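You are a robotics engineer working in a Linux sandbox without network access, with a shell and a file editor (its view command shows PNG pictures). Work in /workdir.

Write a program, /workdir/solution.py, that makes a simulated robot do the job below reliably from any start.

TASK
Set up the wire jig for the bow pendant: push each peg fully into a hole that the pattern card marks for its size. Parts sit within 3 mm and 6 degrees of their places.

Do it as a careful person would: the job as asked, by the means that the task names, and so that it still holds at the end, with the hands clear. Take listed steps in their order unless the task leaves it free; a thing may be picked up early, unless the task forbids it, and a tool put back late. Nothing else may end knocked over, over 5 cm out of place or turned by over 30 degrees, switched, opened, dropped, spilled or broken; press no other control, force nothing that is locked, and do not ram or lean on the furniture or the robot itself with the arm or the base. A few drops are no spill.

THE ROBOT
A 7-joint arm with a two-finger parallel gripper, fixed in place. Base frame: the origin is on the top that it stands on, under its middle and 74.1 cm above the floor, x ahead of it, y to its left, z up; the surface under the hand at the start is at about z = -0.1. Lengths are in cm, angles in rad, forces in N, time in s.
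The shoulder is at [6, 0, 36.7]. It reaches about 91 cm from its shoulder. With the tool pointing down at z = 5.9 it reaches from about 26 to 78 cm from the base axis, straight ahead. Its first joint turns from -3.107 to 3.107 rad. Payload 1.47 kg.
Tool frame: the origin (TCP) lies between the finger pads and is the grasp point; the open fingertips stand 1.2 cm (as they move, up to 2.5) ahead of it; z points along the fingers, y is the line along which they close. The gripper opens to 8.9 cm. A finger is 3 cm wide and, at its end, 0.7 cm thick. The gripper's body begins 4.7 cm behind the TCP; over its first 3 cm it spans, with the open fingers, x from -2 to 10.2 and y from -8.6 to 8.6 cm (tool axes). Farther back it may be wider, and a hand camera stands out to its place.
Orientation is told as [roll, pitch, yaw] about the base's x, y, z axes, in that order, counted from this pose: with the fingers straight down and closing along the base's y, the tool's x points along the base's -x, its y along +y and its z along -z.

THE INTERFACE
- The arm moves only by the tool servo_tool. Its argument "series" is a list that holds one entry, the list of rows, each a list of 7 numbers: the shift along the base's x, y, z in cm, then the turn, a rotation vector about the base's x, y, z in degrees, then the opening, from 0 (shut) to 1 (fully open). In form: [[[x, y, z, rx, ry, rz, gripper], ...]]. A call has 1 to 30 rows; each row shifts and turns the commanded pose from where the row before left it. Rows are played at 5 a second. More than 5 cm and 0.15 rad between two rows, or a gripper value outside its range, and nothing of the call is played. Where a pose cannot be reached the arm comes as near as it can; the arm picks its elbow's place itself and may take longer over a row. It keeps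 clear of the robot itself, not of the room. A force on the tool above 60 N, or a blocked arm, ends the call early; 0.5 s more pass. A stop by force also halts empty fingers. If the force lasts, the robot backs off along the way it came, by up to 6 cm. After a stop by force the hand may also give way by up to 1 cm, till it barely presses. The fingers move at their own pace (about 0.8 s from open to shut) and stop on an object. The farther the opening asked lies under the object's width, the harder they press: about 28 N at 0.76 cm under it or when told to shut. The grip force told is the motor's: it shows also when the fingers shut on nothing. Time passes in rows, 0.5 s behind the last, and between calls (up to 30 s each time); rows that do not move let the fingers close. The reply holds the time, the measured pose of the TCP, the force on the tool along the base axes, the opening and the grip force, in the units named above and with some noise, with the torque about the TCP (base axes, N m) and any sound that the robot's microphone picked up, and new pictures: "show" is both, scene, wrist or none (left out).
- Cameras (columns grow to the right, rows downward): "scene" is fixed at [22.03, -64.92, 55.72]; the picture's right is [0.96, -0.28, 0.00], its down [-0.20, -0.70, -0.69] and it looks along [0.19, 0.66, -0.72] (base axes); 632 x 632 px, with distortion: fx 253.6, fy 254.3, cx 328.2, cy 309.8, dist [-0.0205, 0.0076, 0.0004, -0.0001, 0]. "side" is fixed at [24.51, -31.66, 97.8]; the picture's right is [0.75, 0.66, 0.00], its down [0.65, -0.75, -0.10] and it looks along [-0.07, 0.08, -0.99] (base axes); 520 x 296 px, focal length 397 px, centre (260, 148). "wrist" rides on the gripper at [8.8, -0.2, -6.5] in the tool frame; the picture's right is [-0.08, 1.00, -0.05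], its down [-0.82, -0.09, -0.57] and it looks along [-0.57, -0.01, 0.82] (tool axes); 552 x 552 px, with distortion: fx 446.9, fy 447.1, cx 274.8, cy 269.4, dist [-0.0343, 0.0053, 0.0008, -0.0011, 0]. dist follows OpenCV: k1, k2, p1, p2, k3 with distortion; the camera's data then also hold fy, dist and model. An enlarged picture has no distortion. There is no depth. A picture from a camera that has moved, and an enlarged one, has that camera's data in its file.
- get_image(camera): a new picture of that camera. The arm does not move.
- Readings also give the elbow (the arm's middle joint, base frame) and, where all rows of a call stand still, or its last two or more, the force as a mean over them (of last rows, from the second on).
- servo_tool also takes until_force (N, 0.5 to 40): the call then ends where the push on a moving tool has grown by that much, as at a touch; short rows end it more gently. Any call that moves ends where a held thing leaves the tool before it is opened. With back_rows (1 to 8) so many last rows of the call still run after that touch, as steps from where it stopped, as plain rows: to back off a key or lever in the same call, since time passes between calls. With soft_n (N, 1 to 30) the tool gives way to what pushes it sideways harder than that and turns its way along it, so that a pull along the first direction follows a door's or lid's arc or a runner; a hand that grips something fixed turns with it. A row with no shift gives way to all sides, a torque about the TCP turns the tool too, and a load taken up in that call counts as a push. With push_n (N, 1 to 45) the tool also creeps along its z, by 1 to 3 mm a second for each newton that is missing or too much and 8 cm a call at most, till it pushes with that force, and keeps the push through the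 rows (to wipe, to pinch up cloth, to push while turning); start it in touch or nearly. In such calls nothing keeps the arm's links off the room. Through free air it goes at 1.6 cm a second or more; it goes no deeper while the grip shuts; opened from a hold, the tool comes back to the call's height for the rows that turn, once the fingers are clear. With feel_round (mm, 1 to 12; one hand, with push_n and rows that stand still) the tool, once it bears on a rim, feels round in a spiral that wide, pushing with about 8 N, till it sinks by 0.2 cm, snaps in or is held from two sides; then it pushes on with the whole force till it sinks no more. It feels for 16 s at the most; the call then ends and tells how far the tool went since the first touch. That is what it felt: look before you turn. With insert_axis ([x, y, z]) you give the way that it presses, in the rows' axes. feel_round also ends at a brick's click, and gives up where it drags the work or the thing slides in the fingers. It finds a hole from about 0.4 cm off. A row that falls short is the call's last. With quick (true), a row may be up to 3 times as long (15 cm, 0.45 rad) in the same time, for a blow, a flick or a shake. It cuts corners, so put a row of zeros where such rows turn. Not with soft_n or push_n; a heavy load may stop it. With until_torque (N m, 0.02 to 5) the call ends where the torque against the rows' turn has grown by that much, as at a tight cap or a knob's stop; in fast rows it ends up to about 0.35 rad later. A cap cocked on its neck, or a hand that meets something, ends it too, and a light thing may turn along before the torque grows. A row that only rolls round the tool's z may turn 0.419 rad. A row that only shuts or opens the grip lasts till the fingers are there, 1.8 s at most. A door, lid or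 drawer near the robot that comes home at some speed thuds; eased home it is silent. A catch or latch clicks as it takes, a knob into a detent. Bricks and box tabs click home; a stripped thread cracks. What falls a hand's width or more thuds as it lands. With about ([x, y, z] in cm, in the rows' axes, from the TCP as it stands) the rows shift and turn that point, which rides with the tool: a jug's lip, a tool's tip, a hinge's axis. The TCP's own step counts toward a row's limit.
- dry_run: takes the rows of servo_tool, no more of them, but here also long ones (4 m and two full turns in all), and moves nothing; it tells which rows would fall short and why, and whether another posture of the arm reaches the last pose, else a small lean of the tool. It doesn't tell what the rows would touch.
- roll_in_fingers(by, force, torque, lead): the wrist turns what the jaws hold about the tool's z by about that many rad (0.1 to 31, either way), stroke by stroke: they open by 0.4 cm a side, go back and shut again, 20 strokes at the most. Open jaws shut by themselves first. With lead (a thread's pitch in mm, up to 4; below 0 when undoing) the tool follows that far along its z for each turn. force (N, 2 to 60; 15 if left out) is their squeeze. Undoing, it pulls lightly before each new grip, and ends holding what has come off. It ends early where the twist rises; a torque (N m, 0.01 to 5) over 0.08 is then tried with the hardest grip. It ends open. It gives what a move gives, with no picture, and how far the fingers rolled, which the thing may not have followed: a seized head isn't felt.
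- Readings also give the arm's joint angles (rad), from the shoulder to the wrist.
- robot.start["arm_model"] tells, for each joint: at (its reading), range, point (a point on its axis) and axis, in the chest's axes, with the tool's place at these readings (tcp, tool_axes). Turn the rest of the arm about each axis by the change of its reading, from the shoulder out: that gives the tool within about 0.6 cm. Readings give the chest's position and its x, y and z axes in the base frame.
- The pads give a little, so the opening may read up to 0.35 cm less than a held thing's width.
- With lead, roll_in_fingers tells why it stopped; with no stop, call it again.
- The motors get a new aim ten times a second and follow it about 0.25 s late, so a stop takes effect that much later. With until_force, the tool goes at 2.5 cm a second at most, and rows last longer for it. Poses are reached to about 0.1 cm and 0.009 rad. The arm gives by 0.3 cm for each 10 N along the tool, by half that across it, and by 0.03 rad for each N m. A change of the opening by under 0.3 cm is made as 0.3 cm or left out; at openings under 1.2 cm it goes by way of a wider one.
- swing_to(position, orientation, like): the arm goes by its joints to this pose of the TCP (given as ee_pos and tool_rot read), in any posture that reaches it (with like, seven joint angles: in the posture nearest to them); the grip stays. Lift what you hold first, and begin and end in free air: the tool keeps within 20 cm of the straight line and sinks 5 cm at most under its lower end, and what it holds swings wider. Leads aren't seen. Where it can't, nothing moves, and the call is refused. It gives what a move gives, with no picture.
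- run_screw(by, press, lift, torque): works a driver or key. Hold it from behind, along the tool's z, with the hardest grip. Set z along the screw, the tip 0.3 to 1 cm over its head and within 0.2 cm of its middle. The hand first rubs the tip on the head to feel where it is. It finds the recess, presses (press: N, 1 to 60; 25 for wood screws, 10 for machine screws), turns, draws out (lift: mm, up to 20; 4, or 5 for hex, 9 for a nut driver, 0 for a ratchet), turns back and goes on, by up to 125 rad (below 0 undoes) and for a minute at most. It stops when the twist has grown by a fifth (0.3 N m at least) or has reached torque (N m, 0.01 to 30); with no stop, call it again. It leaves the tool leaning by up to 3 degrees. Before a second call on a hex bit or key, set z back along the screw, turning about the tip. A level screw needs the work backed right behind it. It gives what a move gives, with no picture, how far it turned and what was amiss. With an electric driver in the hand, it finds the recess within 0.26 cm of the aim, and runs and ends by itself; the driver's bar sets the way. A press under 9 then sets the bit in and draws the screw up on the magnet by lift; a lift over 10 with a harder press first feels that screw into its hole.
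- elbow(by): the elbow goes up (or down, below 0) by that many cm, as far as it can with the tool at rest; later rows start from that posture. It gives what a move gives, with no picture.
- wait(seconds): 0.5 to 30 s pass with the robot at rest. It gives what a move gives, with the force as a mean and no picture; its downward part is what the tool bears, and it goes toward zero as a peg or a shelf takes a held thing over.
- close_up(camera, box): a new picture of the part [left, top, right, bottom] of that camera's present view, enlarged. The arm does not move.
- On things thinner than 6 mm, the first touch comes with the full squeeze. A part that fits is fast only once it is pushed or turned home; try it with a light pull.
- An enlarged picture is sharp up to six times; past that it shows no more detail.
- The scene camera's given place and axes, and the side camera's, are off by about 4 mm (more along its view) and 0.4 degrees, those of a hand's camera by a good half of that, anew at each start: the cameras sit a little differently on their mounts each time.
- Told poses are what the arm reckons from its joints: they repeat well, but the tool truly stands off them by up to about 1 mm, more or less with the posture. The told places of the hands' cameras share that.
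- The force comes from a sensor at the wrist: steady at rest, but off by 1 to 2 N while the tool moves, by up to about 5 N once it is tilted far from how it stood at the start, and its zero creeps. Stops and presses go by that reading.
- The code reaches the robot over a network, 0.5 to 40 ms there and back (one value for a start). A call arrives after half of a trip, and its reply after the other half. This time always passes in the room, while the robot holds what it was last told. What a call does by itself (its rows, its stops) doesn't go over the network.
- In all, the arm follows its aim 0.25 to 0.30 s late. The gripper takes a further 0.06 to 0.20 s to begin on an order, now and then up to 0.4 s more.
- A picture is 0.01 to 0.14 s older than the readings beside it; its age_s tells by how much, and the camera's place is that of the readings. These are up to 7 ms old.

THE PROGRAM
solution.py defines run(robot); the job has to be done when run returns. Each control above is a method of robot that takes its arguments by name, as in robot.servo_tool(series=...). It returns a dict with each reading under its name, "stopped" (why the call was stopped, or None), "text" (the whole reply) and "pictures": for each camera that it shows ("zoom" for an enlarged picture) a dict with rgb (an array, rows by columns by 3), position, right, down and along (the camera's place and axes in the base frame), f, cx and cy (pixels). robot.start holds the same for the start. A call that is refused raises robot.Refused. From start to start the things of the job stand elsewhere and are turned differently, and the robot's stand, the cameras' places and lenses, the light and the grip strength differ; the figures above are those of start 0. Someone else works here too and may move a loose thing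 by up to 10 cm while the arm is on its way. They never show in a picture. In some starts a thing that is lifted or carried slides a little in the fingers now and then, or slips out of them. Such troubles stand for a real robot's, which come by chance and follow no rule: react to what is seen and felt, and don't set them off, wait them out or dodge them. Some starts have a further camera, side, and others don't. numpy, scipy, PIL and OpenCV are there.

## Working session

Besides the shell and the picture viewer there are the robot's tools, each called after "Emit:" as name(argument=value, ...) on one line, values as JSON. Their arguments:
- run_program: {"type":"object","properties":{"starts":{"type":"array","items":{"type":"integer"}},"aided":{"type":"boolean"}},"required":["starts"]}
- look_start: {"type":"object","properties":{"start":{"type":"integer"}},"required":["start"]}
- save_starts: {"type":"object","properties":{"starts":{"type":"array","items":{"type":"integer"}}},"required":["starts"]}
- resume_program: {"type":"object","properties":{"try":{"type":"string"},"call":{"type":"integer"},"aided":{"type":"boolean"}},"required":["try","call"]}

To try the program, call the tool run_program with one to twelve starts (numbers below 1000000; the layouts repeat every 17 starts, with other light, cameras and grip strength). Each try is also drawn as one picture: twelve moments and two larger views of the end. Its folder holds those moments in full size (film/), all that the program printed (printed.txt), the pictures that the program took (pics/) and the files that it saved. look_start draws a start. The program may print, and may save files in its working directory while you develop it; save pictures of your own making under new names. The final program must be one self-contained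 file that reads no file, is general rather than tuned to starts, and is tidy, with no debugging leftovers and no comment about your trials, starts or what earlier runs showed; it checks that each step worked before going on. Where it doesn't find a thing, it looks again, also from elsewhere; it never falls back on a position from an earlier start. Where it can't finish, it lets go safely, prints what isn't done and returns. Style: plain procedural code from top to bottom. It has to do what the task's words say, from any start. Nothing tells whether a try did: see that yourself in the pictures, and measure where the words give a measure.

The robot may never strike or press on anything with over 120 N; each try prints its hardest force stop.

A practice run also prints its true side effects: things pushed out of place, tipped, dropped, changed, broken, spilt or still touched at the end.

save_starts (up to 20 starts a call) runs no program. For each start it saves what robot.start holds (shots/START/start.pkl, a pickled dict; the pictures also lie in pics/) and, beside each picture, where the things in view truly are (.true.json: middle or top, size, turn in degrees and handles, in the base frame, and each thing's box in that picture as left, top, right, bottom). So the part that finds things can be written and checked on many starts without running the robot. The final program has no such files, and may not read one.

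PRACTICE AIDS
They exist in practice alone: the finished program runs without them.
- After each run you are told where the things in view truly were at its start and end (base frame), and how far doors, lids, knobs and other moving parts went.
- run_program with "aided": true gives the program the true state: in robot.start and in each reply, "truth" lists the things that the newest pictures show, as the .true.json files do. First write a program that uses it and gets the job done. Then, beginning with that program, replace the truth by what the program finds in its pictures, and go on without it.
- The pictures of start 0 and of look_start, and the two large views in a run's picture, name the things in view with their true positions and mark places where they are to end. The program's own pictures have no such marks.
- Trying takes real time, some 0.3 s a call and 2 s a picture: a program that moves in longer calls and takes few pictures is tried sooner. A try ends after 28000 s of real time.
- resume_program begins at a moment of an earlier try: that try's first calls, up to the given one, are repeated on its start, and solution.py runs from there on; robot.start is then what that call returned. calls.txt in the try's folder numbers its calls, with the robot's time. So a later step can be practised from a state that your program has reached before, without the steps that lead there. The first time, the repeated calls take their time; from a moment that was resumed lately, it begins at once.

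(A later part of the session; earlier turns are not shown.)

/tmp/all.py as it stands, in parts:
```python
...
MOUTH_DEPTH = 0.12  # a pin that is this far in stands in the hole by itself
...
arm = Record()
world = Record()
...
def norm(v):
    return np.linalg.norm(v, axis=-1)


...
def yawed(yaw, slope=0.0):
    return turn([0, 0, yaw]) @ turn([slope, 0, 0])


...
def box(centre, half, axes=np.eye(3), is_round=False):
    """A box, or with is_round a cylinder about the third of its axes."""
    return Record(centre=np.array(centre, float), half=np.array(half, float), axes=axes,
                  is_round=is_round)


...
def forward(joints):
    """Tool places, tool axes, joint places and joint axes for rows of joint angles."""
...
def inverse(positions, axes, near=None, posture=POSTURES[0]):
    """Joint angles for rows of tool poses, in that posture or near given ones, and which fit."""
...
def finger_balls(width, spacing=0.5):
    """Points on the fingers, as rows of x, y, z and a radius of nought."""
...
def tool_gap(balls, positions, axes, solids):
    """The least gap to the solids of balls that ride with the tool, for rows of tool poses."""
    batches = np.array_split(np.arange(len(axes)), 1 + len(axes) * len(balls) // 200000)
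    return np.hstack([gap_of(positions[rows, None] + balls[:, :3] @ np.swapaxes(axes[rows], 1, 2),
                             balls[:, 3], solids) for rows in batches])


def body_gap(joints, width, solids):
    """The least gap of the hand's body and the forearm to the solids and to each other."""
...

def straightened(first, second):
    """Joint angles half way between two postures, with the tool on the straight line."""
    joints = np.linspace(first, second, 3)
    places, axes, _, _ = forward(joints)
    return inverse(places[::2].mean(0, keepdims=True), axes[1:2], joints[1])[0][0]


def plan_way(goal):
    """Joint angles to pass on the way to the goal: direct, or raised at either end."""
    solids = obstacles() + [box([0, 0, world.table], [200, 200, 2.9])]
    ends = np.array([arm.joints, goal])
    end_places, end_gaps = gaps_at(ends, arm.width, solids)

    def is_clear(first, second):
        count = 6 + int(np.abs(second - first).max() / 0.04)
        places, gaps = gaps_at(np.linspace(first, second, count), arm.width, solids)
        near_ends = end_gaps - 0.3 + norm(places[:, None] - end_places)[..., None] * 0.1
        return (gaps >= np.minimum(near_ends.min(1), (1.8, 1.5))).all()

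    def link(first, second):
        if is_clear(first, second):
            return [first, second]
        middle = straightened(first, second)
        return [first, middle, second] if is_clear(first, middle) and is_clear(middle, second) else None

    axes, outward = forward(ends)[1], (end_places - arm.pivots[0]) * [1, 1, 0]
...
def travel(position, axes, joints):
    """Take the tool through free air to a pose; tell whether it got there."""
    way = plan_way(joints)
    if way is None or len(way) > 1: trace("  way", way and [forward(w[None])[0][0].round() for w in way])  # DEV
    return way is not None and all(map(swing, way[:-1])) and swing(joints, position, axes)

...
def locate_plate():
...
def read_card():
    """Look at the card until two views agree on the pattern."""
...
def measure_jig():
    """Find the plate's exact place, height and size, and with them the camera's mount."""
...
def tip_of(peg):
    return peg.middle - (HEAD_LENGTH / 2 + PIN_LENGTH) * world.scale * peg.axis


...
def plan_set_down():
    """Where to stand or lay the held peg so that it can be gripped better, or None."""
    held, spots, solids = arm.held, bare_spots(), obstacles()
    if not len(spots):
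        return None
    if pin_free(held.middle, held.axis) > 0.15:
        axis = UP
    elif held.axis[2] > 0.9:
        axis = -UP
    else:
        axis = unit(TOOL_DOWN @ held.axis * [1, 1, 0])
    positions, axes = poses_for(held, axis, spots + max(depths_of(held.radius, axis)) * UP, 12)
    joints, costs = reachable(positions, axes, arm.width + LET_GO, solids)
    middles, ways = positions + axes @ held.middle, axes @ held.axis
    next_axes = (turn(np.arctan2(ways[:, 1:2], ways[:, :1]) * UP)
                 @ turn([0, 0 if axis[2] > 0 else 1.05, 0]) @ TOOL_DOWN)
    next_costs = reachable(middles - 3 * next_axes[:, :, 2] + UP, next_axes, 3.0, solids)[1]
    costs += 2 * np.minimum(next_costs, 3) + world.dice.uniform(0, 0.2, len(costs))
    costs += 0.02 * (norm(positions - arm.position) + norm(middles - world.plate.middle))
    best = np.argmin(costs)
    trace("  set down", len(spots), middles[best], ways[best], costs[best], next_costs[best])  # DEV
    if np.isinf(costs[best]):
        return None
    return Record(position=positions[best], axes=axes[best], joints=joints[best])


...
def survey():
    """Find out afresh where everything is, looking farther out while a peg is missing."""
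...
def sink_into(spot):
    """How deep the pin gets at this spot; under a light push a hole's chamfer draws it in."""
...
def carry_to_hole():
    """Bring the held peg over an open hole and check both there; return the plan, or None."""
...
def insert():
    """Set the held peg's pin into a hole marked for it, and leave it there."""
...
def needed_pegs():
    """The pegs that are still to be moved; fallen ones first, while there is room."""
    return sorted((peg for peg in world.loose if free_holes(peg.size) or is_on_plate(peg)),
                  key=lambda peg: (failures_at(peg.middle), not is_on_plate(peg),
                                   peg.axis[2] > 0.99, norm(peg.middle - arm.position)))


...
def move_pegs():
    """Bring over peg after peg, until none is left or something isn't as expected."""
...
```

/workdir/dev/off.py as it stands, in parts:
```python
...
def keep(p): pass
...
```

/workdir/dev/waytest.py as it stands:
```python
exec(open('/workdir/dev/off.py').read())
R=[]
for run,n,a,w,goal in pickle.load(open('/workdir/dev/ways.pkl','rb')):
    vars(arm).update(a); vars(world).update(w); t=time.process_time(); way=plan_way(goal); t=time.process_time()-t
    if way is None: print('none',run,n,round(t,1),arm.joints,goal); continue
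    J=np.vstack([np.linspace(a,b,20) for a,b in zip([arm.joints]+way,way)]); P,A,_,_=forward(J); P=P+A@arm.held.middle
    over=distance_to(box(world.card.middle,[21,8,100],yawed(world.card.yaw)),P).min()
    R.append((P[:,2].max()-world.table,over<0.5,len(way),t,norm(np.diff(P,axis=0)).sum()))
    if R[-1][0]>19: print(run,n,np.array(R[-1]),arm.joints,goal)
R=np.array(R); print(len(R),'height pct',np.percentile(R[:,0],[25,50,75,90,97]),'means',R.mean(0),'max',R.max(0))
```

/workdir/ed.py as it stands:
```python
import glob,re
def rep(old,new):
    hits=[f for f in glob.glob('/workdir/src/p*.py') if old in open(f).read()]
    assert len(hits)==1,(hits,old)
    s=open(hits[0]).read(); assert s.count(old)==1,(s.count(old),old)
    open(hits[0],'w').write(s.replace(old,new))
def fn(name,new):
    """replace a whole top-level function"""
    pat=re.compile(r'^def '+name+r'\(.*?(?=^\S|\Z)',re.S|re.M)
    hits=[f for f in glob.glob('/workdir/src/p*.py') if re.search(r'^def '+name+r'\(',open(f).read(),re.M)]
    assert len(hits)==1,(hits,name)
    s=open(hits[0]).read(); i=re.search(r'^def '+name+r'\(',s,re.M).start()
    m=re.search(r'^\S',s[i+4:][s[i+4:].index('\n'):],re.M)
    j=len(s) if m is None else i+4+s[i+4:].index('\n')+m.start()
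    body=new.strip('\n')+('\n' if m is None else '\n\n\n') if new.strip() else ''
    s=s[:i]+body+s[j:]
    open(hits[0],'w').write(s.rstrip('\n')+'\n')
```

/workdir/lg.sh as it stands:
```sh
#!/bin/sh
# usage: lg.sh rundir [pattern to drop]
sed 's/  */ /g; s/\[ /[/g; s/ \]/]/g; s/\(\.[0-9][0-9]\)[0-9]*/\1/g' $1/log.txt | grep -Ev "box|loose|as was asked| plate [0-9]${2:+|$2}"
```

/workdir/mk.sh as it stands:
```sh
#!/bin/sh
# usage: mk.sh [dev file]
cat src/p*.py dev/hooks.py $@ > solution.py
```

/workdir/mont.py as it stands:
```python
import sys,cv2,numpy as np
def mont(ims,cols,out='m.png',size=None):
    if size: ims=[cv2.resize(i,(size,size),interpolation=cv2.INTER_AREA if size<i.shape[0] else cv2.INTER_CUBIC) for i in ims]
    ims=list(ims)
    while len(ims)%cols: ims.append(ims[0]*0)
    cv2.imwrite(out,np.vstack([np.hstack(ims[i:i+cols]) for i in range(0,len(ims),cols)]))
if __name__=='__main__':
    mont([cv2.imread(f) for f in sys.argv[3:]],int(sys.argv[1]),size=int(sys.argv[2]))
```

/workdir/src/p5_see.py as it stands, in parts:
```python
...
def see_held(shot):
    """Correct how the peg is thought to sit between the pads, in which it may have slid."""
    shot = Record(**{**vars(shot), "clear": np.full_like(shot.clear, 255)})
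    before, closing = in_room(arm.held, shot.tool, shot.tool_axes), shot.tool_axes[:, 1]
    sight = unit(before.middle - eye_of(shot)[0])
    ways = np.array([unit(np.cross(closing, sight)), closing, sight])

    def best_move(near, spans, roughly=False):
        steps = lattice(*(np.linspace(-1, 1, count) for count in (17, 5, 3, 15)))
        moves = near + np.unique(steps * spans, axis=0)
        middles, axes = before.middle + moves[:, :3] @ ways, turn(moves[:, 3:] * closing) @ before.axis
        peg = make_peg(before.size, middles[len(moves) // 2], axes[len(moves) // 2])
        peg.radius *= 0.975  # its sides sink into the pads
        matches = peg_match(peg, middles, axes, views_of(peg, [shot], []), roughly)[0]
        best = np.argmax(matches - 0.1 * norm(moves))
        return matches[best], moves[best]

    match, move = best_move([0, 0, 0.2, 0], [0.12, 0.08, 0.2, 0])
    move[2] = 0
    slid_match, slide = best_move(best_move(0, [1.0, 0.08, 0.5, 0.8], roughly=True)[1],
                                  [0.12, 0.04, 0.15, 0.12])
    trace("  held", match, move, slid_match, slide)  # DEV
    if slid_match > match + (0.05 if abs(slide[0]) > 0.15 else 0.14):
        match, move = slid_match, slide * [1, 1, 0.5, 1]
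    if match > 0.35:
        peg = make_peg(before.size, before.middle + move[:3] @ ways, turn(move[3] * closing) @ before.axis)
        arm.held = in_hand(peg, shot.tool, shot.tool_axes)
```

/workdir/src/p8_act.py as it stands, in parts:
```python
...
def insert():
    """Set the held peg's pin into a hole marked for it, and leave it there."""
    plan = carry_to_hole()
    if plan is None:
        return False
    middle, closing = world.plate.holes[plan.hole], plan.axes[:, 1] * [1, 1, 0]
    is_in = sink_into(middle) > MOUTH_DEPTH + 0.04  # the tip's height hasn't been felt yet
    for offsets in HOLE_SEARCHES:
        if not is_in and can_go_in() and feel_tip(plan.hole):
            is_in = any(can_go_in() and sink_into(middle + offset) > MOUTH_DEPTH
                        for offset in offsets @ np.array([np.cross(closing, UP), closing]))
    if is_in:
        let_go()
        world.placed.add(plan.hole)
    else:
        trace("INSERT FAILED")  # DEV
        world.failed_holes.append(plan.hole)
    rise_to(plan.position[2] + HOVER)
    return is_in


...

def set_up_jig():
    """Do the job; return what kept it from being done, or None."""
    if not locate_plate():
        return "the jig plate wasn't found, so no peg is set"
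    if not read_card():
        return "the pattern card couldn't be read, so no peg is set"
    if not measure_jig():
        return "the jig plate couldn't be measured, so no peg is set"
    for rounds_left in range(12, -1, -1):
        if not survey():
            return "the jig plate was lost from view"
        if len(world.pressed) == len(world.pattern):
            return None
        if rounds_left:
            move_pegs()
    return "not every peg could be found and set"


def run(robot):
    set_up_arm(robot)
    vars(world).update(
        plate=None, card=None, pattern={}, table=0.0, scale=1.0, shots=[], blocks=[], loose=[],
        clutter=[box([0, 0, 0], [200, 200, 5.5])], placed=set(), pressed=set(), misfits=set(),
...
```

```bash
cd /workdir && export OMP_NUM_THREADS=1 OPENBLAS_NUM_THREADS=1 && cp -r src bak/src3 && cat dev/off.py | head -50 && cat > /tmp/e.py <<'EOF'
import sys; sys.path.insert(0,'/workdir')
from ed import *
fn('gaps_at','''
def gaps_at(joints, width, solids, barred=()):
    """Tool places, and the gaps that the fingers with their peg and the rest of the arm keep."""
    positions, axes, _, _ = forward(joints)
    gap = tool_gap(finger_balls(width, 1.5), positions, axes, solids)
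    if arm.held is not None:
        peg = np.array([[*arm.held.middle, 1.4], [*tip_of(arm.held), 0.2]])
        gap = np.minimum(gap, tool_gap(peg, positions, axes, [*solids, *barred]))
    return positions, np.column_stack([gap, body_gap(joints, width, solids)])
''')
fn('straightened','''
def halfway(first, second):
    """Postures between two others, with the tool on the straight line or nearer to the plate."""
    joints = np.linspace(first, second, 3)
    places, axes, _, _ = forward(joints)
    middle = places[::2].mean(0)
    inward = np.zeros(3) if world.plate is None else (world.plate.middle - middle) * [1, 1, 0]
    return inverse(middle + np.outer((0, 0.5, 1), inward), axes[[1, 1, 1]], joints[1])[0]
''')
rep('''def plan_way(goal):''','''def plan_way(goal, barred=()):''')
rep('''gaps_at(ends, arm.width, solids)''','''gaps_at(ends, arm.width, solids, barred)''')
rep('''gaps_at(np.linspace(first, second, count), arm.width, solids)''','''gaps_at(np.linspace(first, second, count), arm.width, solids, barred)''')
rep('''        middle = straightened(first, second)
        return [first, middle, second] if is_clear(first, middle) and is_clear(middle, second) else None
''','''        return next(([first, middle, second] for middle in halfway(first, second)
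                     if is_clear(first, middle) and is_clear(middle, second)), None)
''')
rep('''    way = plan_way(joints)
''','''    way = None
    if arm.held is not None:
        # Rather not over the card, whose slope would send a falling peg rolling off the table.
        way = plan_way(joints, [box(world.card.middle, [21, 8, 100], yawed(world.card.yaw))])
    way = way or plan_way(joints)
''')
rep('''costs += 0.02 * (norm(positions - arm.position) + norm(middles - world.plate.middle))''','''costs += 0.04 * norm(positions - arm.position) + 0.02 * norm(middles - world.plate.middle)''')
EOF
python3 /tmp/e.py && sed -i 's/way=plan_way(goal);/way=plan_way(goal,[box(world.card.middle,[21,8,100],yawed(world.card.yaw))]) or plan_way(goal);/' dev/waytest.py && time python3 dev/waytest.py
```

```text
import sys,glob,os,pickle,time,json
sys.path.insert(0,'/workdir')
from mont import mont
src=''.join(open(f).read() for f in sorted(glob.glob('/workdir/src/p*.py')))
open('/tmp/all.py','w').write(src)
exec(compile(src,'/tmp/all.py','exec'),globals())
np.set_printoptions(precision=2, suppress=True, linewidth=170)
DEV=Record(v=False,tag='')
def trace(*a):
    if DEV.v: print(*a)
def keep(p): pass
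def load(f,state=True):
    d=pickle.load(open(f,'rb')); p=d['picture']; p['rgb']=cv2.imdecode(p['rgb'],1)
    cal=(getattr(arm,'lens_shift',np.zeros(3)),getattr(arm,'lens_turn',np.eye(3)))
    vars(arm).update(d['arm'])
    arm.limits=np.array([[-2.894,2.894],[-.6,1.9],[-2.894,2.894],[.62,3.109],[-2.894,2.894],[-1.498,2.947],[-2.894,2.894]])
    if state: vars(world).update(d['world'])
    else: arm.lens_shift,arm.lens_turn=cal
    DEV.truth=d.get('truth',[]); s=make_shot(p); s.rgb=p['rgb']; s.tag=d['tag']; s.file=f; return s
def blank():
    world.card = world.plate = None; world.blocks=[]; world.clutter=[]; world.loose=[]; world.placed={}; world.table=-0.4; world.scale=0.97
    arm.lens_shift,arm.lens_turn=np.zeros(3),np.eye(3)
def bgr(s): return s.rgb[:,:,::-1].copy()
def dots(im,px,col,r=1,k=1):
    for p in px.reshape(-1,2):
        if np.abs(p).max()<5000: cv2.circle(im,(int(round((p[0]+.5)*k-.5)),int(round((p[1]+.5)*k-.5))),r,col,-1)
def scene(d):
    blank(); T=pickle.load(open(d+'/truth.pkl','rb')); tp=[t for t in T if 'plate' in t['name']][0]; tc=[t for t in T if 'card' in t['name']][0]
    fs=sorted(glob.glob(d+'/k/*.pkl'))
    if not os.path.exists(d+'/cal.pkl'):
        S=[load(f,False) for f in fs]; C=[s for s in S if s.tag=='cal']; world.plate=find_plate(C[0])
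        calibrate([s for s in S if s.tag!='card'],np.mean([tp['foot_top_z'][1],tp['foot_top_z'][0]+1.6*tp['size'][0]/23.1,tp['centre'][2]+0.8*tp['size'][0]/23.1]))
        y=math.radians(tc['yaw']); world.card=grid_record([*(np.array(tc['centre'])+yawed(y)@[0,-1.7,0.92]),y,3.4],CARD_SLOPE)
        pickle.dump((vars(world),arm.lens_shift,arm.lens_turn),open(d+'/cal.pkl','wb'))
    w,arm.lens_shift,arm.lens_turn=pickle.load(open(d+'/cal.pkl','rb')); vars(world).update(w)
    return [load(f,False) for f in fs],T
def crop(s,peg,R=40,k=3,draw=True,at=None):
    c=project(s,peg.middle if at is None else at); M=np.array([[k,0,k*(R-c[0])],[0,k,k*(R-c[1])]])
    im=cv2.warpAffine(bgr(s),M,(2*R*k,2*R*k),flags=cv2.INTER_CUBIC); im=(255*(im/255.)**0.7).astype(np.uint8)
    if draw:
        for path in peg_outlines(peg,peg.middle[None],peg.axis[None],eye_of(s)[0]):
            for p in project(s,path[0])*k+M[:,2]: cv2.circle(im,(int(round(p[0])),int(round(p[1]))),1,(0,0,255),-1)
    return im
def label(im,t): cv2.putText(im,t,(3,14),0,0.45,(0,255,0),1); return im
def true_near(peg):
    T = [t for t in DEV.truth if t['name'].endswith(' peg')]
    if not T: return ''
    c = peg.middle - 0.45 * world.scale * peg.axis
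    t = min(T, key=lambda t: norm(c - t['centre']))
    return f"err {c - t['centre']} tilt {math.degrees(math.acos(np.clip(peg.axis[2], -1, 1))):.0f}/{t['tilt']}"
/020_start14 40 [24.72  0.    3.    3.72 81.01] [ 0.34  0.1  -0.12  2.91 -0.58  0.22 -0.58] [-0.94  0.92  0.03  1.43  0.17  0.77  1.57]
/020_start16 33 [20.84  0.    4.    2.12 91.8 ] [ 0.34  0.11 -0.01  2.94  0.01  0.1  -1.08] [-1.07  0.86 -0.    1.53 -0.    0.75  2.07]
/020_start16 59 [ 27.8    0.     3.     3.44 100.83] [ 0.3  -0.02  0.07  2.92 -0.21  0.48 -0.22] [-0.44  0.28 -0.03  2.62  2.65 -0.43  2.62]
023_start100 34 [20.73  0.    3.    5.22 78.15] [-0.32  0.51 -0.1   2.23 -0.74  0.8  -0.56] [-1.58  0.94 -0.1   1.59 -0.81  1.26  2.53]
023_start101 26 [19.14  0.    3.    1.83 65.33] [-0.26  0.09 -0.01  2.89 -0.08  0.31 -1.66] [-1.06  0.86  0.    1.53  0.    0.75 -1.06]
023_start102 32 [ 31.68   0.     4.     6.75 140.21] [ 0.13  0.19  0.15  2.79  2.66 -0.2  -0.82] [-0.83  0.81 -0.01  1.62 -0.09  0.73  1.84]
263 height pct [ 7.42  7.63  7.97  9.02 17.86] means [ 8.43  0.    1.82  0.23 29.54] max [ 31.68   1.     4.     6.75 140.21]
real	1m1.481s
user	1m1.396s
sys	0m0.068s
```

```bash
cd /workdir && grep -h "  held" runs/023_*/log.txt | sed 's/  */ /g; s/\[ /[/g' | awk '{print $3,$4,$5,$8,$9,$10,$11,$12}' | sort -k2 | awk '{printf "%s | ", $0; if (NR%3==0) print ""}' | head -70; cat dev/heldtest.py
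```

```text
0.63 [-0.01 -0.04 ] 0.66 [-0.03 -0.02 0. | 0.56 [-0.01 -0.08 ] 0.64 [-0.01 -0.06 -0.15 | 0.61 [-0.01 0. ] 0.63 [-0.03 0.02 0.15 | 
0.6 [-0.01 0. ] 0.63 [0. -0.02 0. | 0.5 [-0.01 0. ] 0.65 [-0.15 -0.02 -0.35 | 0.59 [-0.01 0. ] 0.65 [0. 0. -0.15 | 
0.65 [-0.01 0. ] 0.65 [0. 0. 0.15 | 0.65 [-0.01 0. ] 0.67 [0. 0. 0. | 0.66 [-0.01 0. ] 0.68 [0. -0.02 0. | 
0.61 [-0.01 0. ] 0.69 [0.04 0. 0.15 | 0.7 [-0.01 0. ] 0.7 [-0.01 0. 0. | 0.71 [-0.01 0. ] 0.71 [-0.01 0. 0. | 
0.69 [-0.01 0. ] 0.74 [-0.01 -0.02 0.15 | 0.76 [-0.01 0. ] 0.75 [-0.01 0. 0. | 0.61 [-0.01 0.04 ] 0.64 [-0.01 0.02 0. | 
0.61 [-0.03 -0.04 ] 0.66 [-0.03 -0.02 0.15 | 0.71 [-0.03 -0.04 ] 0.73 [-0.03 -0.02 0.15 | 0.7 [-0.03 -0.04 ] 0.74 [-0.01 -0.04 -0.15 | 
0.6 [-0.03 0. ] 0.6 [-0.03 0. 0. | 0.73 [-0.03 0. ] 0.73 [-0.03 0. 0. | 0.72 [-0.03 0. ] 0.74 [-0.03 0. 0. | 
0.74 [-0.03 0. ] 0.75 [-0.03 -0.02 0. | 0.63 [-0.03 0.04 ] 0.64 [-0.04 0.04 0.15 | 0.62 [-0.03 0.04 ] 0.66 [-0.03 0.06 0. | 
0.66 [-0.03 0.04 ] 0.68 [-0.01 0.04 -0.15 | 0.63 [-0.04 -0.04 ] 0.66 [-0.01 -0.02 0.15 | 0.65 [-0.04 -0.04 ] 0.68 [-0.04 -0.02 0. | 
0.64 [-0.04 0. ] 0.66 [-0.06 0. 0. | 0.67 [-0.04 0. ] 0.67 [-0.04 0. 0. | 0.69 [-0.04 0. ] 0.69 [-0.04 0. 0. | 
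0.69 [-0.04 0. ] 0.69 [-0.04 0. 0. | 0.72 [-0.04 0. ] 0.73 [-0.04 0. -0.15 | 0.73 [-0.04 0. ] 0.73 [-0.04 0. 0. | 
0.62 [-0.06 -0.04 ] 0.61 [-0.1 -0.04 0.35 | 0.62 [-0.06 -0.04 ] 0.64 [-0.12 -0.04 0.35 | 0.64 [-0.06 -0.04 ] 0.66 [0.04 -0.02 0.15 | 
0.63 [-0.06 0. ] 0.66 [-0.07 -0.02 0.15 | 0.72 [-0.06 0.04 ] 0.75 [-0.04 0.06 0. | 0.72 [-0.06 0.04 ] 0.75 [-0.06 0.06 0.35 | 
0.68 [-0.07 0. ] 0.67 [-0.06 -0.02 0. | 0.66 [-0.09 -0.04 ] 0.69 [-0.1 -0.04 0. | 0.53 [-0.09 0. ] 0.69 [-0.1 -0.04 -0.35 | 
0.65 [0. -0.04 ] 0.65 [0. -0.02 0.15 | 0.68 [0. -0.04 ] 0.68 [0. -0.04 0. | 0.68 [0. -0.04 ] 0.68 [0. -0.04 0.15 | 
0.7 [0. -0.04 ] 0.73 [0.01 -0.02 0.15 | 0.69 [0. -0.04 ] 0.74 [0. -0.02 0. | 0.73 [0. -0.04 ] 0.75 [0.03 -0.04 0.15 | 
0.55 [0. 0. 0.57 [-0.01 -0.02 0. 0.02] | 0.55 [0. 0. 0.57 [-0.03 0.02 0. -0.05] | 0.53 [0. 0. 0.57 [0.04 0. -0.15 0.05] | 
0.52 [0. 0. 0.59 [0.01 -0.04 -0.15 -0.07] | 0.62 [0. 0. 0.63 [0.01 -0.02 0. 0.03] | 0.62 [0. 0. 0.64 [-0.01 -0.02 0. 0.02] | 
0.6 [0. 0. 0.65 [0. 0. 0.15 0.05] | 0.63 [0. 0. 0.65 [0.01 0. 0. 0.03] | 0.63 [0. 0. 0.66 [0. -0.02 0. 0.03] | 
0.67 [0. 0. 0.67 [0. -0.02 0. 0. | 0.62 [0. 0. 0.67 [0. 0.02 0. 0.02] | 0.66 [0. 0. 0.68 [0.01 -0.02 -0.15 -0.02] | 
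0.63 [0. 0. 0.69 [-0.01 0.02 0.15 0.03] | 0.73 [0. 0. 0.71 [-0.03 -0.02 0. -0.07] | 0.7 [0. 0. 0.71 [0. 0. 0. -0.02] | 
0.69 [0. 0. 0.71 [0. 0.02 0. 0. | 0.68 [0. 0. 0.72 [-0.01 0.02 0.15 0.03] | 0.68 [0. 0. 0.72 [0. 0.02 0.15 0. | 
0.68 [0. 0. 0.73 [-0.01 -0.02 0.15 0.1 | 0.74 [0. 0. 0.75 [0. -0.02 0. -0.02] | 0.7 [0. 0. 0.8 [0.1 0.04 0.65 0.11] | 
0.77 [0. 0. 0.81 [0.01 0. 0.15 -0.03] | 0.61 [0. 0.04 ] 0.65 [0. 0.02 0. | 0.59 [0. 0.04 ] 0.67 [-0.01 0.02 0. | 
0.68 [0. 0.04 ] 0.68 [0. 0.04 0.15 | 0.62 [0. 0.04 ] 0.69 [0. 0.02 0.15 | 0.71 [0. 0.04 ] 0.71 [0. 0.04 0. | 
0.53 [0.01 -0.04 ] 0.57 [-0.03 -0.04 0.15 | 0.64 [0.01 -0.04 ] 0.68 [0. -0.02 0. | 0.63 [0.01 -0.04 ] 0.68 [0.01 -0.02 0. | 
0.55 [0.01 -0.04 ] 0.68 [0.01 -0.04 -0.15 | 0.67 [0.01 -0.04 ] 0.69 [0.01 -0.04 0. | 0.72 [0.01 -0.04 ] 0.72 [0. -0.04 0. | 
0.71 [0.01 -0.04 ] 0.73 [0.01 -0.04 0.15 | 0.55 [0.01 0. ] 0.55 [0.01 0. 0. | 0.53 [0.01 0. ] 0.6 [0.01 -0.02 -0.15 | 
0.62 [0.01 0. ] 0.64 [0.01 0. 0. | 0.64 [0.01 0. ] 0.66 [0. -0.02 0. | 0.64 [0.01 0. ] 0.67 [0. 0. 0. | 
0.69 [0.01 0. ] 0.69 [0. 0. 0. | 0.55 [0.01 0.04 ] 0.57 [0.03 0.02 0. | 0.55 [0.01 0.04 ] 0.59 [0.14 0.04 0.35 | 
0.57 [0.01 0.04 ] 0.62 [0.01 0.02 0. | 0.62 [0.01 0.04 ] 0.63 [0.01 0.04 0. | 0.56 [0.01 0.04 ] 0.63 [0.03 0. -0.15 | 
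0.77 [0.01 0.04 ] 0.78 [0. 0.04 0. | 0.6 [0.03 -0.04 ] 0.63 [0.01 -0.04 0.15 | 0.73 [0.03 -0.04 ] 0.78 [0.01 -0.02 0.15 | 
0.67 [0.03 0. ] 0.67 [0.01 0. 0.15 | 0.66 [0.03 0. ] 0.68 [0.03 0. 0. | 0.67 [0.03 0. ] 0.7 [0.03 -0.02 0.15 | 
0.73 [0.03 0. ] 0.7 [0.1 -0.04 0.35 | 0.71 [0.03 0. ] 0.71 [-0.03 -0.02 0. | 0.72 [0.03 0. ] 0.72 [0.03 0. 0. | 
0.63 [0.03 0. ] 0.73 [0. 0. 0. | 0.74 [0.03 0. ] 0.74 [0.03 0. 0. | 0.55 [0.03 0.04 ] 0.6 [0.03 0. -0.15 | 
0.56 [0.03 0.04 ] 0.61 [0.03 0.02 0.15 | 0.58 [0.03 0.04 ] 0.63 [0.03 0.02 0. | 0.46 [0.03 0.04 ] 0.66 [0.34 0. 0.5 | 
0.65 [0.03 0.04 ] 0.67 [0.01 0.04 -0.15 | 0.61 [0.04 -0.04 ] 0.63 [0.04 -0.02 0. | 0.6 [0.04 -0.04 ] 0.66 [0.04 -0.02 -0.15 | 
0.66 [0.04 -0.04 ] 0.66 [0.04 -0.04 0. | 0.68 [0.04 -0.04 ] 0.66 [0.06 -0.04 0.35 | 0.57 [0.04 -0.04 ] 0.67 [0. -0.04 -0.15 | 
0.7 [0.04 -0.04 ] 0.73 [0.04 -0.04 -0.15 | 0.6 [0.04 0. ] 0.62 [0.04 0. -0.15 | 0.63 [0.04 0. ] 0.67 [0.06 0. 0. | 
0.64 [0.04 0. ] 0.68 [0.04 -0.02 0.15 | 0.77 [0.04 0. ] 0.77 [0.04 0. 0. | 0.67 [0.04 0.04 ] 0.67 [0.03 0.04 0.35 | 
0.66 [0.04 0.04 ] 0.68 [0.03 0.06 0. | 0.6 [0.06 -0.04 ] 0.65 [0.06 -0.04 -0.15 | 0.68 [0.06 0. ] 0.68 [0.06 0. 0. | 
0.65 [0.06 0. ] 0.72 [0.14 0. 0.5 | 0.37 [0.06 0.04 ] 0.68 [0.36 0. 0.5 | 0.7 [0.06 0.04 ] 0.72 [0.07 0.02 0. | 
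0.56 [0.07 0. ] 0.58 [0.09 0.02 0. | 0.53 [0.07 0.04 ] 0.54 [0.07 0.04 0. | 0.51 [0.09 -0.04 ] 0.54 [0.05 0. 0.15 | 
0.56 [0.09 -0.04 ] 0.6 [0.11 -0.04 0.15 | 0.57 [0.09 0. ] 0.59 [0.07 -0.02 0. | 0.65 [0.09 0. ] 0.65 [0.1 -0.02 0. | 
0.59 [0.09 0. ] 0.66 [0.11 0. -0.15 | 0.64 [0.09 0. ] 0.68 [0.08 0.02 0. | 0.71 [0.09 0. ] 0.74 [0.11 0. 0.15 | 
0.55 [0.12 -0.04 ] 0.58 [0.1 -0.04 0.15 | 0.57 [0.12 -0.04 ] 0.68 [-0.06 0.06 0.5 | 0.46 [0.12 -0.04 ] 0.7 [0.25 -0.02 0.65 | 
0.63 [0.12 -0.08 ] 0.68 [0.14 -0.06 0.35 | 0.66 [0.12 0. ] 0.74 [0.25 -0.04 0.65 | exec(open('dev/off.py').read())
DEV.v=True
for d in sys.argv[1:]:
  for f in sorted(glob.glob(d+'/k/*.pkl')):
    if pickle.load(open(f,'rb'))['tag']=='hole':
        s=load(f); print(f[-7:-4],arm.held.size,end=''); see_held(s)
```

```bash
cd /workdir && python3 sum.py runs/023_* | grep -v press | cut -c1-260; grep -h "ON PLATE" runs/023_*/log.txt | awk '{printf "%s ", $4}'; echo; grep -h "  push" runs/023_start10[0-3]/log.txt | awk '{printf "%s%s:%s ", $1,$3,$4}'
```

```text
runs/023_start100 {'survey': 2, 'PICK': 15, 'no insertion': 3, 'set down': 3, 'REFUSED': 1, 'PRESSED': 12, 'STOP': 13, 'ON PLATE': 1, 'END': 1} ['[63] END None 1170.68 75.42']
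runs/023_start101 {'survey': 1, 'PICK': 15, 'PRESSED': 10, 'STOP': 13, 'no insertion': 3, 'set down': 3, 'NO WAY': 1, 'ON PLATE': 1, 'REFUSED': 2, 'WIDTH': 1} []
runs/023_start102 {'survey': 10, 'PICK': 16, 'REFUSED': 3, 'STOP': 13, 'LOST': 2, 'no insertion': 5, 'set down': 4, 'PRESSED': 11, 'END': 1} ['[301] END guard 3037.56']
runs/023_start103 {'survey': 3, 'NO GRIP': 17, 'PICK': 14, 'no insertion': 2, 'set down': 2, 'PRESSED': 12, 'STOP': 14, 'NUDGE': 6, 'REFUSED': 1, 'END': 1} ['[88] END None 1305.81 189.96']
runs/023_start104 {'survey': 4, 'PICK': 21, 'PRESSED': 12, 'STOP': 14, 'no insertion': 7, 'set down': 8, 'INSERT FAILED': 1, 'PRESS FAILED': 1, 'NO GRIP': 5, 'REFUSED': 1, 'END': 1} ['[122] END None 1596.04 246.62']
runs/023_start105 {'survey': 2, 'PICK': 15, 'no insertion': 3, 'set down': 3, 'PRESSED': 12, 'STOP': 13, 'REFUSED': 1, 'ON PLATE': 1, 'END': 1} ['[71] END None 1192.43 97.05']
runs/023_start106 {'survey': 2, 'PICK': 13, 'no insertion': 1, 'set down': 1, 'PRESSED': 12, 'STOP': 3, 'END': 1} ['[54] END None 997.24 73.01']
runs/023_start107 {'survey': 9, 'PICK': 16, 'PRESSED': 11, 'STOP': 11, 'no insertion': 3, 'set down': 4, 'ON PLATE': 6, 'SEATED?': 11, 'INSERT FAILED': 1, 'END': 1} ['[301] END guard 2454.93']
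runs/023_start108 {'survey': 2, 'PICK': 15, 'PRESSED': 12, 'STOP': 15, 'no insertion': 3, 'set down': 2, 'ON PLATE': 3, 'LOST': 1, 'END': 1} ['[65] END None 1172.22 90.01']
runs/023_start109 {'survey': 2, 'PICK': 12, 'PRESSED': 12, 'STOP': 13, 'ON PLATE': 4, 'PLATE': 1, 'END': 1} ['[54] END None 1083.13 97.57']
-0.05 -0.0 0.03 -0.04 -0.06 -0.05 -0.06 -0.65 -0.26 -0.07 -0.15 -0.02 -0.05 -0.01 -0.06 -0.03 
[28]3.5:0.31 [34]3.5:0.17 [34]6:0.2 [34]6:0.47 [40]3.5:0.22 [40]6:0.22 [40]6:0.24 [42]3.5:0.17 [42]6:0.29 [42]6:0.29 [44]3.5:0.21 [44]6:0.36 [46]3.5:0.24 [46]6:0.42 [48]3.5:0.14 [48]6:0.32 [50]3.5:0.15 [50]6:0.15 [50]6:0.15 [50]3.5:-0.03 [51]3.5:0.21 [51]6:0.35 [53]3.5:0.18 [53]6:0.35 [55]3.5:0.27 [55]6:0.38 [57]3.5:0.24 [57]6:0.4 [59]3.5:0.28 [59]6:0.53 [26]3.5:0.15 [26]6:0.15 [26]6:0.17 [32]3.5:0.31 [38]3.5:0.25 [38]6:0.38 [43]3.5:0.13 [43]6:0.21 [43]6:0.21 [48]3.5:0.12 [48]6:0.14 [48]6:0.14 [48]3.5:-0.06 [49]3.5:0.16 [49]6:0.16 [49]6:0.16 [51]3.5:0.35 [53]3.5:0.39 [55]3.5:0.22 [55]6:0.22 [55]6:0.22 [57]3.5:0.4 [59]3.5:0.19 [59]6:0.19 [59]6:0.19 [32]3.5:0.18 [32]6:0.68 [38]3.5:0.88 [44]3.5:0.54 [74]3.5:0.93 [76]3.5:0.48 [78]3.5:0.25 [78]6:0.25 [78]6:0.93 [80]3.5:0.64 [82]3.5:0.59 [84]3.5:0.14 [84]6:0.86 [86]3.5:0.9 [88]3.5:0.19 [88]6:0.92 [28]3.5:0.21 [28]6:0.91 [30]3.5:0.24 [30]6:0.54 [32]3.5:0.28 [32]6:0.31 [34]3.5:0.32 [36]3.5:0.42 [38]3.5:0.22 [38]6:0.28 [38]6:0.29 [40]3.5:0.27 [40]6:0.41 [42]3.5:0.21 [42]6:0.47 [44]3.5:0.14 [44]6:0.24 [44]6:0.27 [46]3.5:0.39 [48]3.5:0.22 [48]6:0.39 [84]3.5:0.33 
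```

```bash
cd /workdir && grep -h "STOP" runs/023_*/log.txt | grep -v "as was asked" | sed 's/^\[[0-9]*\] //; s/[0-9.]\+/N/g' | sort | uniq -c; cat > /tmp/e.py <<'EOF'
import sys; sys.path.insert(0,'/workdir')
from ed import *
rep('''[0.12, 0.08, 0.2, 0])''','''[0.2, 0.08, 0.2, 0])''')
rep('''    plan = carry_to_hole()
    if plan is None:
        return False
''','''    gripped_tip, plan = tip_of(arm.held), carry_to_hole()
    if plan is None:
        return False
''')
rep('''    is_in = sink_into(middle) > MOUTH_DEPTH + 0.04  # the tip's height hasn't been felt yet
''','''    has_slid = norm(tip_of(arm.held) - gripped_tip) > 0.1
    is_in = not has_slid and sink_into(middle) > MOUTH_DEPTH + 0.04  # more, as the tip is unfelt
''')
fn('set_up_jig','''
def set_up_jig():
    """Do the job; return what kept it from being done, or None."""
    if not locate_plate():
        return "the jig plate wasn't found, so no peg is set"
    if not read_card():
        return "the pattern card couldn't be read, so no peg is set"
    if not measure_jig():
        return "the jig plate couldn't be measured, so no peg is set"
    searches_left = 3
    for rounds_left in range(12, -1, -1):
        if not survey():
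            return "the jig plate was lost from view"
        if len(world.pressed) == len(world.pattern):
            return None
        searches_left -= not needed_pegs() and world.placed == world.pressed
        if not searches_left:
            return "a peg is nowhere to be seen"
        if rounds_left:
            move_pegs()
    return "not every peg could be gripped and set"
''')
EOF
python3 /tmp/e.py && ./mk.sh && python3 -c "import solution" && free -m && df -h /workdir | tail -1
```

```text
      1 STOP stopped in row N: the force on the tool passed its limit at N N (the readings are from after the stop); the commanded pose is now the measured one
    119 STOP stopped in row N: the held thing left the tool; the commanded pose is now the measured one
      2 STOP the held thing left the tool; the commanded pose is now the measured one
               total        used        free      shared  buff/cache   available
Mem:            3983         379        3243          13         591        3603
Swap:              0           0           0
/dev/vda        252G  7.0G   75G   9% /
```

```bash
cd /workdir && ./lg.sh runs/023_start101 "  press|held thing" | grep -B22 -A8 "passed its limit" | cut -c1-200
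```

```text
[53] press -0.05 [1.21 0.84 11.06] [-0.18 0.22 -0.51]
[53] press -0.06 [0.32 -1.93 17.79] [-0.18 0.23 -0.52]
[53] press -0.1 [1.91 -0.79 25.42] [-0.14 0.2 -0.56]
[53] PRESSED True -0.1 12 25.42 [-0.14 0.2 -0.56]
[53] PICK 1 [33.8 -5.43 1.47] [0. -0. 1.] cost 0.46 seat [0.4 0. 1.93] [0. 0. -1.] [-0.2 0.08 -0. 2.89 -0. 0.17 -2.56]
[54] glimpse 0.69 0.92 [0. -0.06 0.] 
[54] down [0.06 -0. 0.05] 
[54] way [array([34., -5., 14.]), array([21., -19., 12.]), array([22., -19., 9.])]
[55] held 0.63 [-0.03 0.04 0. 0.] 0.64 [-0.04 0.04 0.15 0.03]
[55] over C5 [-1.13 0.3 0.36 2.51 2.84 -0.36 -2.34]
[55] push 3.5 0.22 [-0.3 -0.2 0.5]
[55] push 6 0.22 [-0.3 0.1 0.4]
[55] push 6 0.22 [-0.3 0. 0.4]
[55] press 0.66 [-0.22 -0.81 5.55] [-0.06 0.05 -0.03]
[55] press 0.65 [1.11 -0.76 11.05] [0.02 0.06 -0.04]
[55] press 0.6 [1.49 -1.04 14.4] [0.06 0.04 -0.09]
[55] press 0.59 [1.51 -0.52 20.09] [0.07 0.04 -0.1]
[55] press 0.58 [2.39 -0.55 25.75] [0.09 0.05 -0.11]
[55] press 0.42 [2.83 -1.08 27.97] [0.09 0.05 -0.27]
[55] press 0.33 [2.5 -1.51 28.77] [0.11 0.08 -0.36]
[55] press 0.14 [1.92 -1.94 30.61] [0.11 0.09 -0.55]
[55] press -0.01 [1.42 -2.51 31.07] [0.15 0.11 -0.7]
[55] STOP stopped in row 3: the force on the tool passed its limit at 60 N (the readings are from after the stop); the commanded pose is now the measured one
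[55] press -0.07 [1.27 0.15 5.11] [0.04 0.03 -0.05]
[55] press -0.07 [1.03 -0.81 9.32] [0.03 0.04 -0.05]
[55] press -0.09 [0.69 -0.09 15.33] [0.06 0.03 -0.07]
[55] press -0.09 [-0.19 -2.03 20.7] [0.06 0.05 -0.07]
[55] PRESSED True -0.09 12 20.7 [0.06 0.05 -0.07]
[55] PICK 0 [26.64 6.67 1.47] [0. 0. 1.] cost 1.73 seat [1. -0. 1.93] [0. 0. -1.] [0.16 0.26 0.28 2.61 2.89 -0.29 -0.91]
[56] glimpse 0.77 1.0 [0. 0. 0.04] 
[56] down [-0.01 -0.04 -0.08] 
```

Emit:
run_program(starts=[110,111,112,113,114,115])

```text
start 110: the program ran to its end; ended at 1110 s after 671 calls; force stops 0; side effects: none; picture: runs/024_start110/film.png
truly, at the start (base frame, cm): wire jig plate middle [25.6, 34.1, 0.1], turned -79.0 degrees; small peg middle [35.5, 64.5, 0.7], turned 57.0 degrees; medium peg middle [30.1, 52.2, 0.7], turned 136.0 degrees; small peg middle [23.0, 63.5, 0.7], turned 67.0 degrees; large peg middle [21.4, 54.9, 1.5], turned 135.0 degrees; small peg middle [23.0, 51.0, 0.7], turned 113.0 degrees; medium peg middle [36.4, 57.8, 0.1], turned -88.0 degrees; medium peg middle [35.8, 9.8, 0.7], turned 13.0 degrees; small peg middle [33.5, 22.2, -0.1], turned 23.0 degrees; large peg middle [39.9, 10.4, 0.7], turned -36.0 degrees; small peg middle [18.5, 17.1, -0.1], turned 93.0 degrees; medium peg middle [18.3, 10.7, 0.7], turned -177.0 degrees; small peg middle [40.5, 16.4, 0.7], turned -178.0 degrees; left peg block middle [25.1, 57.6, 0.2], turned -84.0 degrees; right peg block middle [29.2, 15.7, 0.2], turned 96.0 degrees; pattern card middle [50.5, 42.3, 12.6], turned -86.0 degrees
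truly, at the end (base frame, cm): 
All 12 pegs are pushed home in their marked holes.

start 111: the program ran to its end; ended at 982 s after 657 calls; force stops 0; side effects: none; picture: runs/024_start111/film.png
truly, at the start (base frame, cm): wire jig plate middle [31.2, 24.6, 0.5], turned 91.0 degrees; small peg middle [21.4, 51.3, 1.1], turned -22.0 degrees; medium peg middle [31.5, 40.2, 1.1], turned 5.0 degrees; small peg middle [34.0, 52.6, 1.1], turned 102.0 degrees; large peg middle [19.8, 43.1, 2.0], turned -10.0 degrees; small peg middle [20.9, 39.6, 1.1], turned 24.0 degrees; medium peg middle [29.5, 52.1, 1.1], turned -55.0 degrees; medium peg middle [36.9, 9.4, 1.1], turned 174.0 degrees; small peg middle [25.6, 5.9, 2.0], turned 123.0 degrees; large peg middle [30.8, 6.4, 2.0], turned -144.0 degrees; medium peg middle [20.4, 8.6, 1.1], turned -110.0 degrees; small peg middle [34.1, -1.9, 1.1], turned -145.0 degrees; pattern card middle [51.2, 19.2, 13.1], turned -85.0 degrees; right peg block middle [27.1, 3.8, 0.6], turned -85.0 degrees
truly, at the end (base frame, cm): wire jig plate middle [31.0, 24.5, 0.5], turned 90.0 degrees; small peg middle [35.1, 22.5, 1.8], turned -53.0 degrees; medium peg middle [33.1, 28.6, 1.8], turned -11.0 degrees; small peg middle [27.0, 20.4, 1.8], turned 42.0 degrees; large peg middle [29.0, 30.6, 1.8], turned -26.0 degrees; small peg middle [33.0, 32.6, 1.8], turned 9.0 degrees; medium peg middle [31.0, 24.5, 1.8], turned -85.0 degrees; medium peg middle [33.1, 20.4, 1.8], turned -157.0 degrees; small peg middle [33.1, 16.4, 1.8], turned 169.0 degrees; large peg middle [29.0, 18.4, 1.8], turned -129.0 degrees; small peg middle [26.9, 28.6, 1.8], turned -77.0 degrees; medium peg middle [27.0, 24.5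, 1.8], turned -80.0 degrees; small peg middle [35.1, 26.6, 1.8], turned -101.0 degrees; pattern card middle [51.2, 19.2, 13.1], turned -85.0 degrees; left peg block middle [23.5, 45.7, 0.6], turned -85.0 degrees; right peg block middle [27.1, 3.8, 0.6], turned -85.0 degrees
All 12 pegs are pushed home in their marked holes.

start 112: the program ran to its end; ended at 1002 s after 612 calls; force stops 0; side effects: none; picture: runs/024_start112/film.png
truly, at the start (base frame, cm): wire jig plate middle [31.5, -27.3, 0.0], turned -86.0 degrees; small peg middle [39.3, -2.0, 0.6], turned -135.0 degrees; medium peg middle [34.8, -1.4, 0.6], turned -7.0 degrees; small peg middle [42.2, -7.0, 0.6], turned -123.0 degrees; large peg middle [27.9, -1.1, 0.6], turned -52.0 degrees; small peg middle [32.2, -9.7, 1.5], turned 95.0 degrees; medium peg middle [30.7, -13.6, 0.6], turned -167.0 degrees; medium peg middle [31.8, -55.8, 0.6], turned 103.0 degrees; small peg middle [40.4, -51.4, 0.6], turned 113.0 degrees; large peg middle [37.9, -55.2, 0.6], turned 163.0 degrees; small peg middle [39.5, -43.6, 0.6], turned -98.0 degrees; medium peg middle [28.5, -55.5, 0.6], turned -83.0 degrees; small peg middle [33.4, -42.9, 0.6], turned -103.0 degrees; left peg block middle [30.9, -7.4, 0.1], turned -91.0 degrees; pattern card middle [54.8, -36.1, 12.5], turned -87.0 degrees; brooch back middle [40.6, 6.1, 2.9], turned -100.0 degrees
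truly, at the end (base frame, cm): wire jig plate middle [31.5, -27.3, 0.0], turned -86.0 degrees; small peg middle [27.5, -29.7, 1.3], turned -135.0 degrees; medium peg middle [35.6, -27.0, 1.3], turned -53.0 degrees; small peg middle [35.3, -22.8, 1.3], turned -167.0 degrees; large peg middle [33.1, -20.9, 1.3], turned -110.0 degrees; small peg middle [28.8, -19.1, 1.3], turned 80.0 degrees; medium peg middle [29.1, -23.3, 1.3], turned 177.0 degrees; medium peg middle [31.5, -27.3, 1.3], turned -101.0 degrees; small peg middle [27.1, -25.5, 1.3], turned -67.0 degrees; large peg middle [34.0, -33.4, 1.3], turned 163.0 degrees; small peg middle [35.9, -31.2, 1.3], turned -98.0 degrees; medium peg middle [29.7, -31.6, 1.3], turned -67.0 degrees; small peg middle [30.0, -35.8, 1.3], turned -102.0 degrees; pattern card middle [54.8, -36.1, 12.5], turned -87.0 degrees; left peg block middle [31.0, -7.4, 0.1], turned -91.0 degrees; right peg block middle [29.9, -49.4, 0.1], turned -91.0 degrees
All 12 pegs are pushed home in their marked holes.

start 113: the program ran to its end; ended at 1645 s after 922 calls; force stops 0; side effects: none; picture: runs/024_start113/film.png
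truly, at the start (base frame, cm): wire jig plate middle [29.3, -14.2, 0.4], turned -92.0 degrees; small peg middle [26.4, 0.3, 1.0], turned -96.0 degrees; medium peg middle [22.3, 12.5, 1.0], turned 165.0 degrees; small peg middle [30.3, 13.1, 1.0], turned -138.0 degrees; large peg middle [23.4, 4.0, 1.9], turned -151.0 degrees; small peg middle [38.3, 5.2, 1.0], turned 129.0 degrees; medium peg middle [36.4, 12.9, 1.0], turned 150.0 degrees; medium peg middle [41.2, -40.7, 1.0], turned -136.0 degrees; small peg middle [31.3, -41.9, 1.0], turned -15.0 degrees; large peg middle [42.2, -30.2, 0.6], turned 96.0 degrees; small peg middle [19.2, -30.3, 1.0], turned 99.0 degrees; medium peg middle [18.1, -38.4, 1.0], turned 125.0 degrees; small peg middle [28.3, -28.0, 0.2], turned -176.0 degrees; brooch back middle [33.8, 22.7, 3.1], turned -107.0 degrees; steel bench block middle [33.8, 22.7, 0.9], turned -107.0 degrees; left peg block middle [27.3, 6.5, 0.5], turned -87.0 degrees
truly, at the end (base frame, cm): wire jig plate middle [29.3, -14.2, 0.4], turned -92.0 degrees; small peg middle [33.4, -18.6, 1.7], turned -7.0 degrees; medium peg middle [33.6, -14.3, 1.7], turned -42.0 degrees; small peg middle [25.1, -12.0, 1.7], turned -152.0 degrees; large peg middle [31.6, -7.9, 1.7], turned 106.0 degrees; small peg middle [27.4, -5.6, 1.7], turned 68.0 degrees; medium peg middle [27.3, -9.9, 1.7], turned -60.0 degrees; medium peg middle [27.1, -18.4, 1.7], turned -121.0 degrees; small peg middle [25.0, -16.2, 1.7], turned 180.0 degrees; large peg middle [31.3, -20.6, 1.7], turned 114.0 degrees; small peg middle [27.0, -22.7, 1.7], turned 115.0 degrees; medium peg middle [29.3, -14.2, 1.7], turned 155.0 degrees; small peg middle [33.7, -10.0, 1.7], turned 144.0 degrees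; pattern card middle [52.8, -12.5, 12.8], turned -86.0 degrees; left peg block middle [27.3, 6.5, 0.5], turned -87.0 degrees; right peg block middle [30.8, -33.9, 0.5], turned -87.0 degrees
All 12 pegs are pushed home in their marked holes.

start 114: the program ran to its end; ended at 1032 s after 640 calls; force stops 0; side effects: none; picture: runs/024_start114/film.png
truly, at the start (base frame, cm): wire jig plate middle [27.9, -28.7, 0.4], turned -100.0 degrees; small peg middle [38.4, -14.4, 1.0], turned 162.0 degrees; medium peg middle [33.4, -1.9, 1.0], turned 158.0 degrees; small peg middle [28.8, -0.4, 0.2], turned 175.0 degrees; large peg middle [24.6, -1.0, 1.0], turned -99.0 degrees; small peg middle [39.2, -10.4, 0.2], turned -98.0 degrees; medium peg middle [39.4, -1.8, 1.0], turned -61.0 degrees; medium peg middle [22.4, -42.7, 1.0], turned -170.0 degrees; small peg middle [37.3, -48.7, 1.0], turned 5.0 degrees; large peg middle [11.6, -45.6, 0.7], turned -93.0 degrees; small peg middle [27.5, -43.0, 1.0], turned 51.0 degrees; pattern card middle [51.8, -27.5, 12.8], turned -91.0 degrees; left peg block middle [26.5, -9.0, 0.5], turned -92.0 degrees; right peg block middle [25.9, -49.3, 0.5], turned -93.0 degrees; brooch back middle [35.4, 8.1, 2.9], turned -58.0 degrees; steel bench block middle [35.4, 8.1, 0.9], turned -58.0 degrees
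truly, at the end (base frame, cm): wire jig plate middle [27.9, -28.7, 0.4], turned -100.0 degrees; small peg middle [27.2, -19.5, 1.8], turned 147.0 degrees; medium peg middle [26.5, -23.9, 1.8], turned 113.0 degrees; small peg middle [23.1, -30.1, 1.8], turned 90.0 degrees; large peg middle [29.0, -35.6, 1.8], turned -69.0 degrees; small peg middle [24.2, -37.1, 1.8], turned 23.0 degrees; medium peg middle [27.9, -28.7, 1.8], turned -106.0 degrees; medium peg middle [32.3, -29.4, 1.8], turned -155.0 degrees; small peg middle [23.9, -25.7, 1.8], turned 5.0 degrees; large peg middle [31.3, -22.4, 1.8], turned -141.0 degrees; small peg middle [31.5, -33.8, 1.8], turned 65.0 degrees; medium peg middle [25.0, -32.7, 1.7], turned 127.0 degrees; small peg middle [33.0, -25.0, 1.8], turned -84.0 degrees; pattern card middle [51.8, -27.5, 12.8], turned -91.0 degrees; right peg block middle [25.9, -49.3, 0.5], turned -93.0 degrees; left peg block middle [26.5, -9.0, 0.5], turned -92.0 degrees
All 12 pegs are pushed home in their marked holes.

start 115: the program ran to its end; ended at 1117 s after 670 calls; force stops 0; side effects: none; picture: runs/024_start115/film.png
truly, at the start (base frame, cm): wire jig plate middle [33.2, -32.7, 0.6], turned -90.0 degrees; small peg middle [25.3, -5.1, 1.2], turned -73.0 degrees; medium peg middle [43.2, -13.9, 1.2], turned 173.0 degrees; small peg middle [36.3, -16.7, 1.2], turned -75.0 degrees; large peg middle [31.1, -4.2, 0.9], turned -177.0 degrees; small peg middle [35.8, -4.5, 1.2], turned -8.0 degrees; medium peg middle [43.0, -4.6, 1.2], turned -131.0 degrees; medium peg middle [22.3, -54.6, 1.2], turned 178.0 degrees; small peg middle [22.3, -51.3, 1.2], turned -157.0 degrees; large peg middle [46.6, -48.8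, 0.9], turned 99.0 degrees; small peg middle [28.1, -61.4, 0.4], turned 178.0 degrees; medium peg middle [44.8, -58.0, 1.2], turned 75.0 degrees; small peg middle [40.2, -45.9, 0.4], turned 1.0 degrees; left peg block middle [31.8, -10.7, 0.7], turned -88.0 degrees; right peg block middle [33.6, -52.7, 0.7], turned -88.0 degrees
truly, at the end (base frame, cm): wire jig plate middle [33.2, -32.7, 0.6], turned -90.0 degrees; small peg middle [37.4, -36.9, 1.9], turned -118.0 degrees; medium peg middle [37.4, -32.6, 1.9], turned 157.0 degrees; small peg middle [31.0, -24.2, 1.9], turned -90.0 degrees; large peg middle [35.3, -39.0, 1.9], turned -55.0 degrees; small peg middle [37.4, -28.4, 1.9], turned -113.0 degrees; medium peg middle [31.1, -36.9, 1.9], turned -176.0 degrees; medium peg middle [31.0, -28.4, 1.9], turned -152.0 degrees; small peg middle [28.9, -30.5, 1.9], turned -142.0 degrees; large peg middle [35.3, -26.3, 1.9], turned -179.0 degrees; small peg middle [31.1, -41.1, 1.9], turned 32.0 degrees; medium peg middle [33.2, -32.6, 1.9], turned 74.0 degrees; small peg middle [28.9, -34.8, 1.9], turned -6.0 degrees; right peg block middle [33.6, -52.7, 0.7], turned -88.0 degrees; pattern card middle [58.2, -35.5, 13.1], turned -86.0 degrees; left peg block middle [31.8, -10.7, 0.7], turned -88.0 degrees
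All 12 pegs are pushed home in their marked holes.
```

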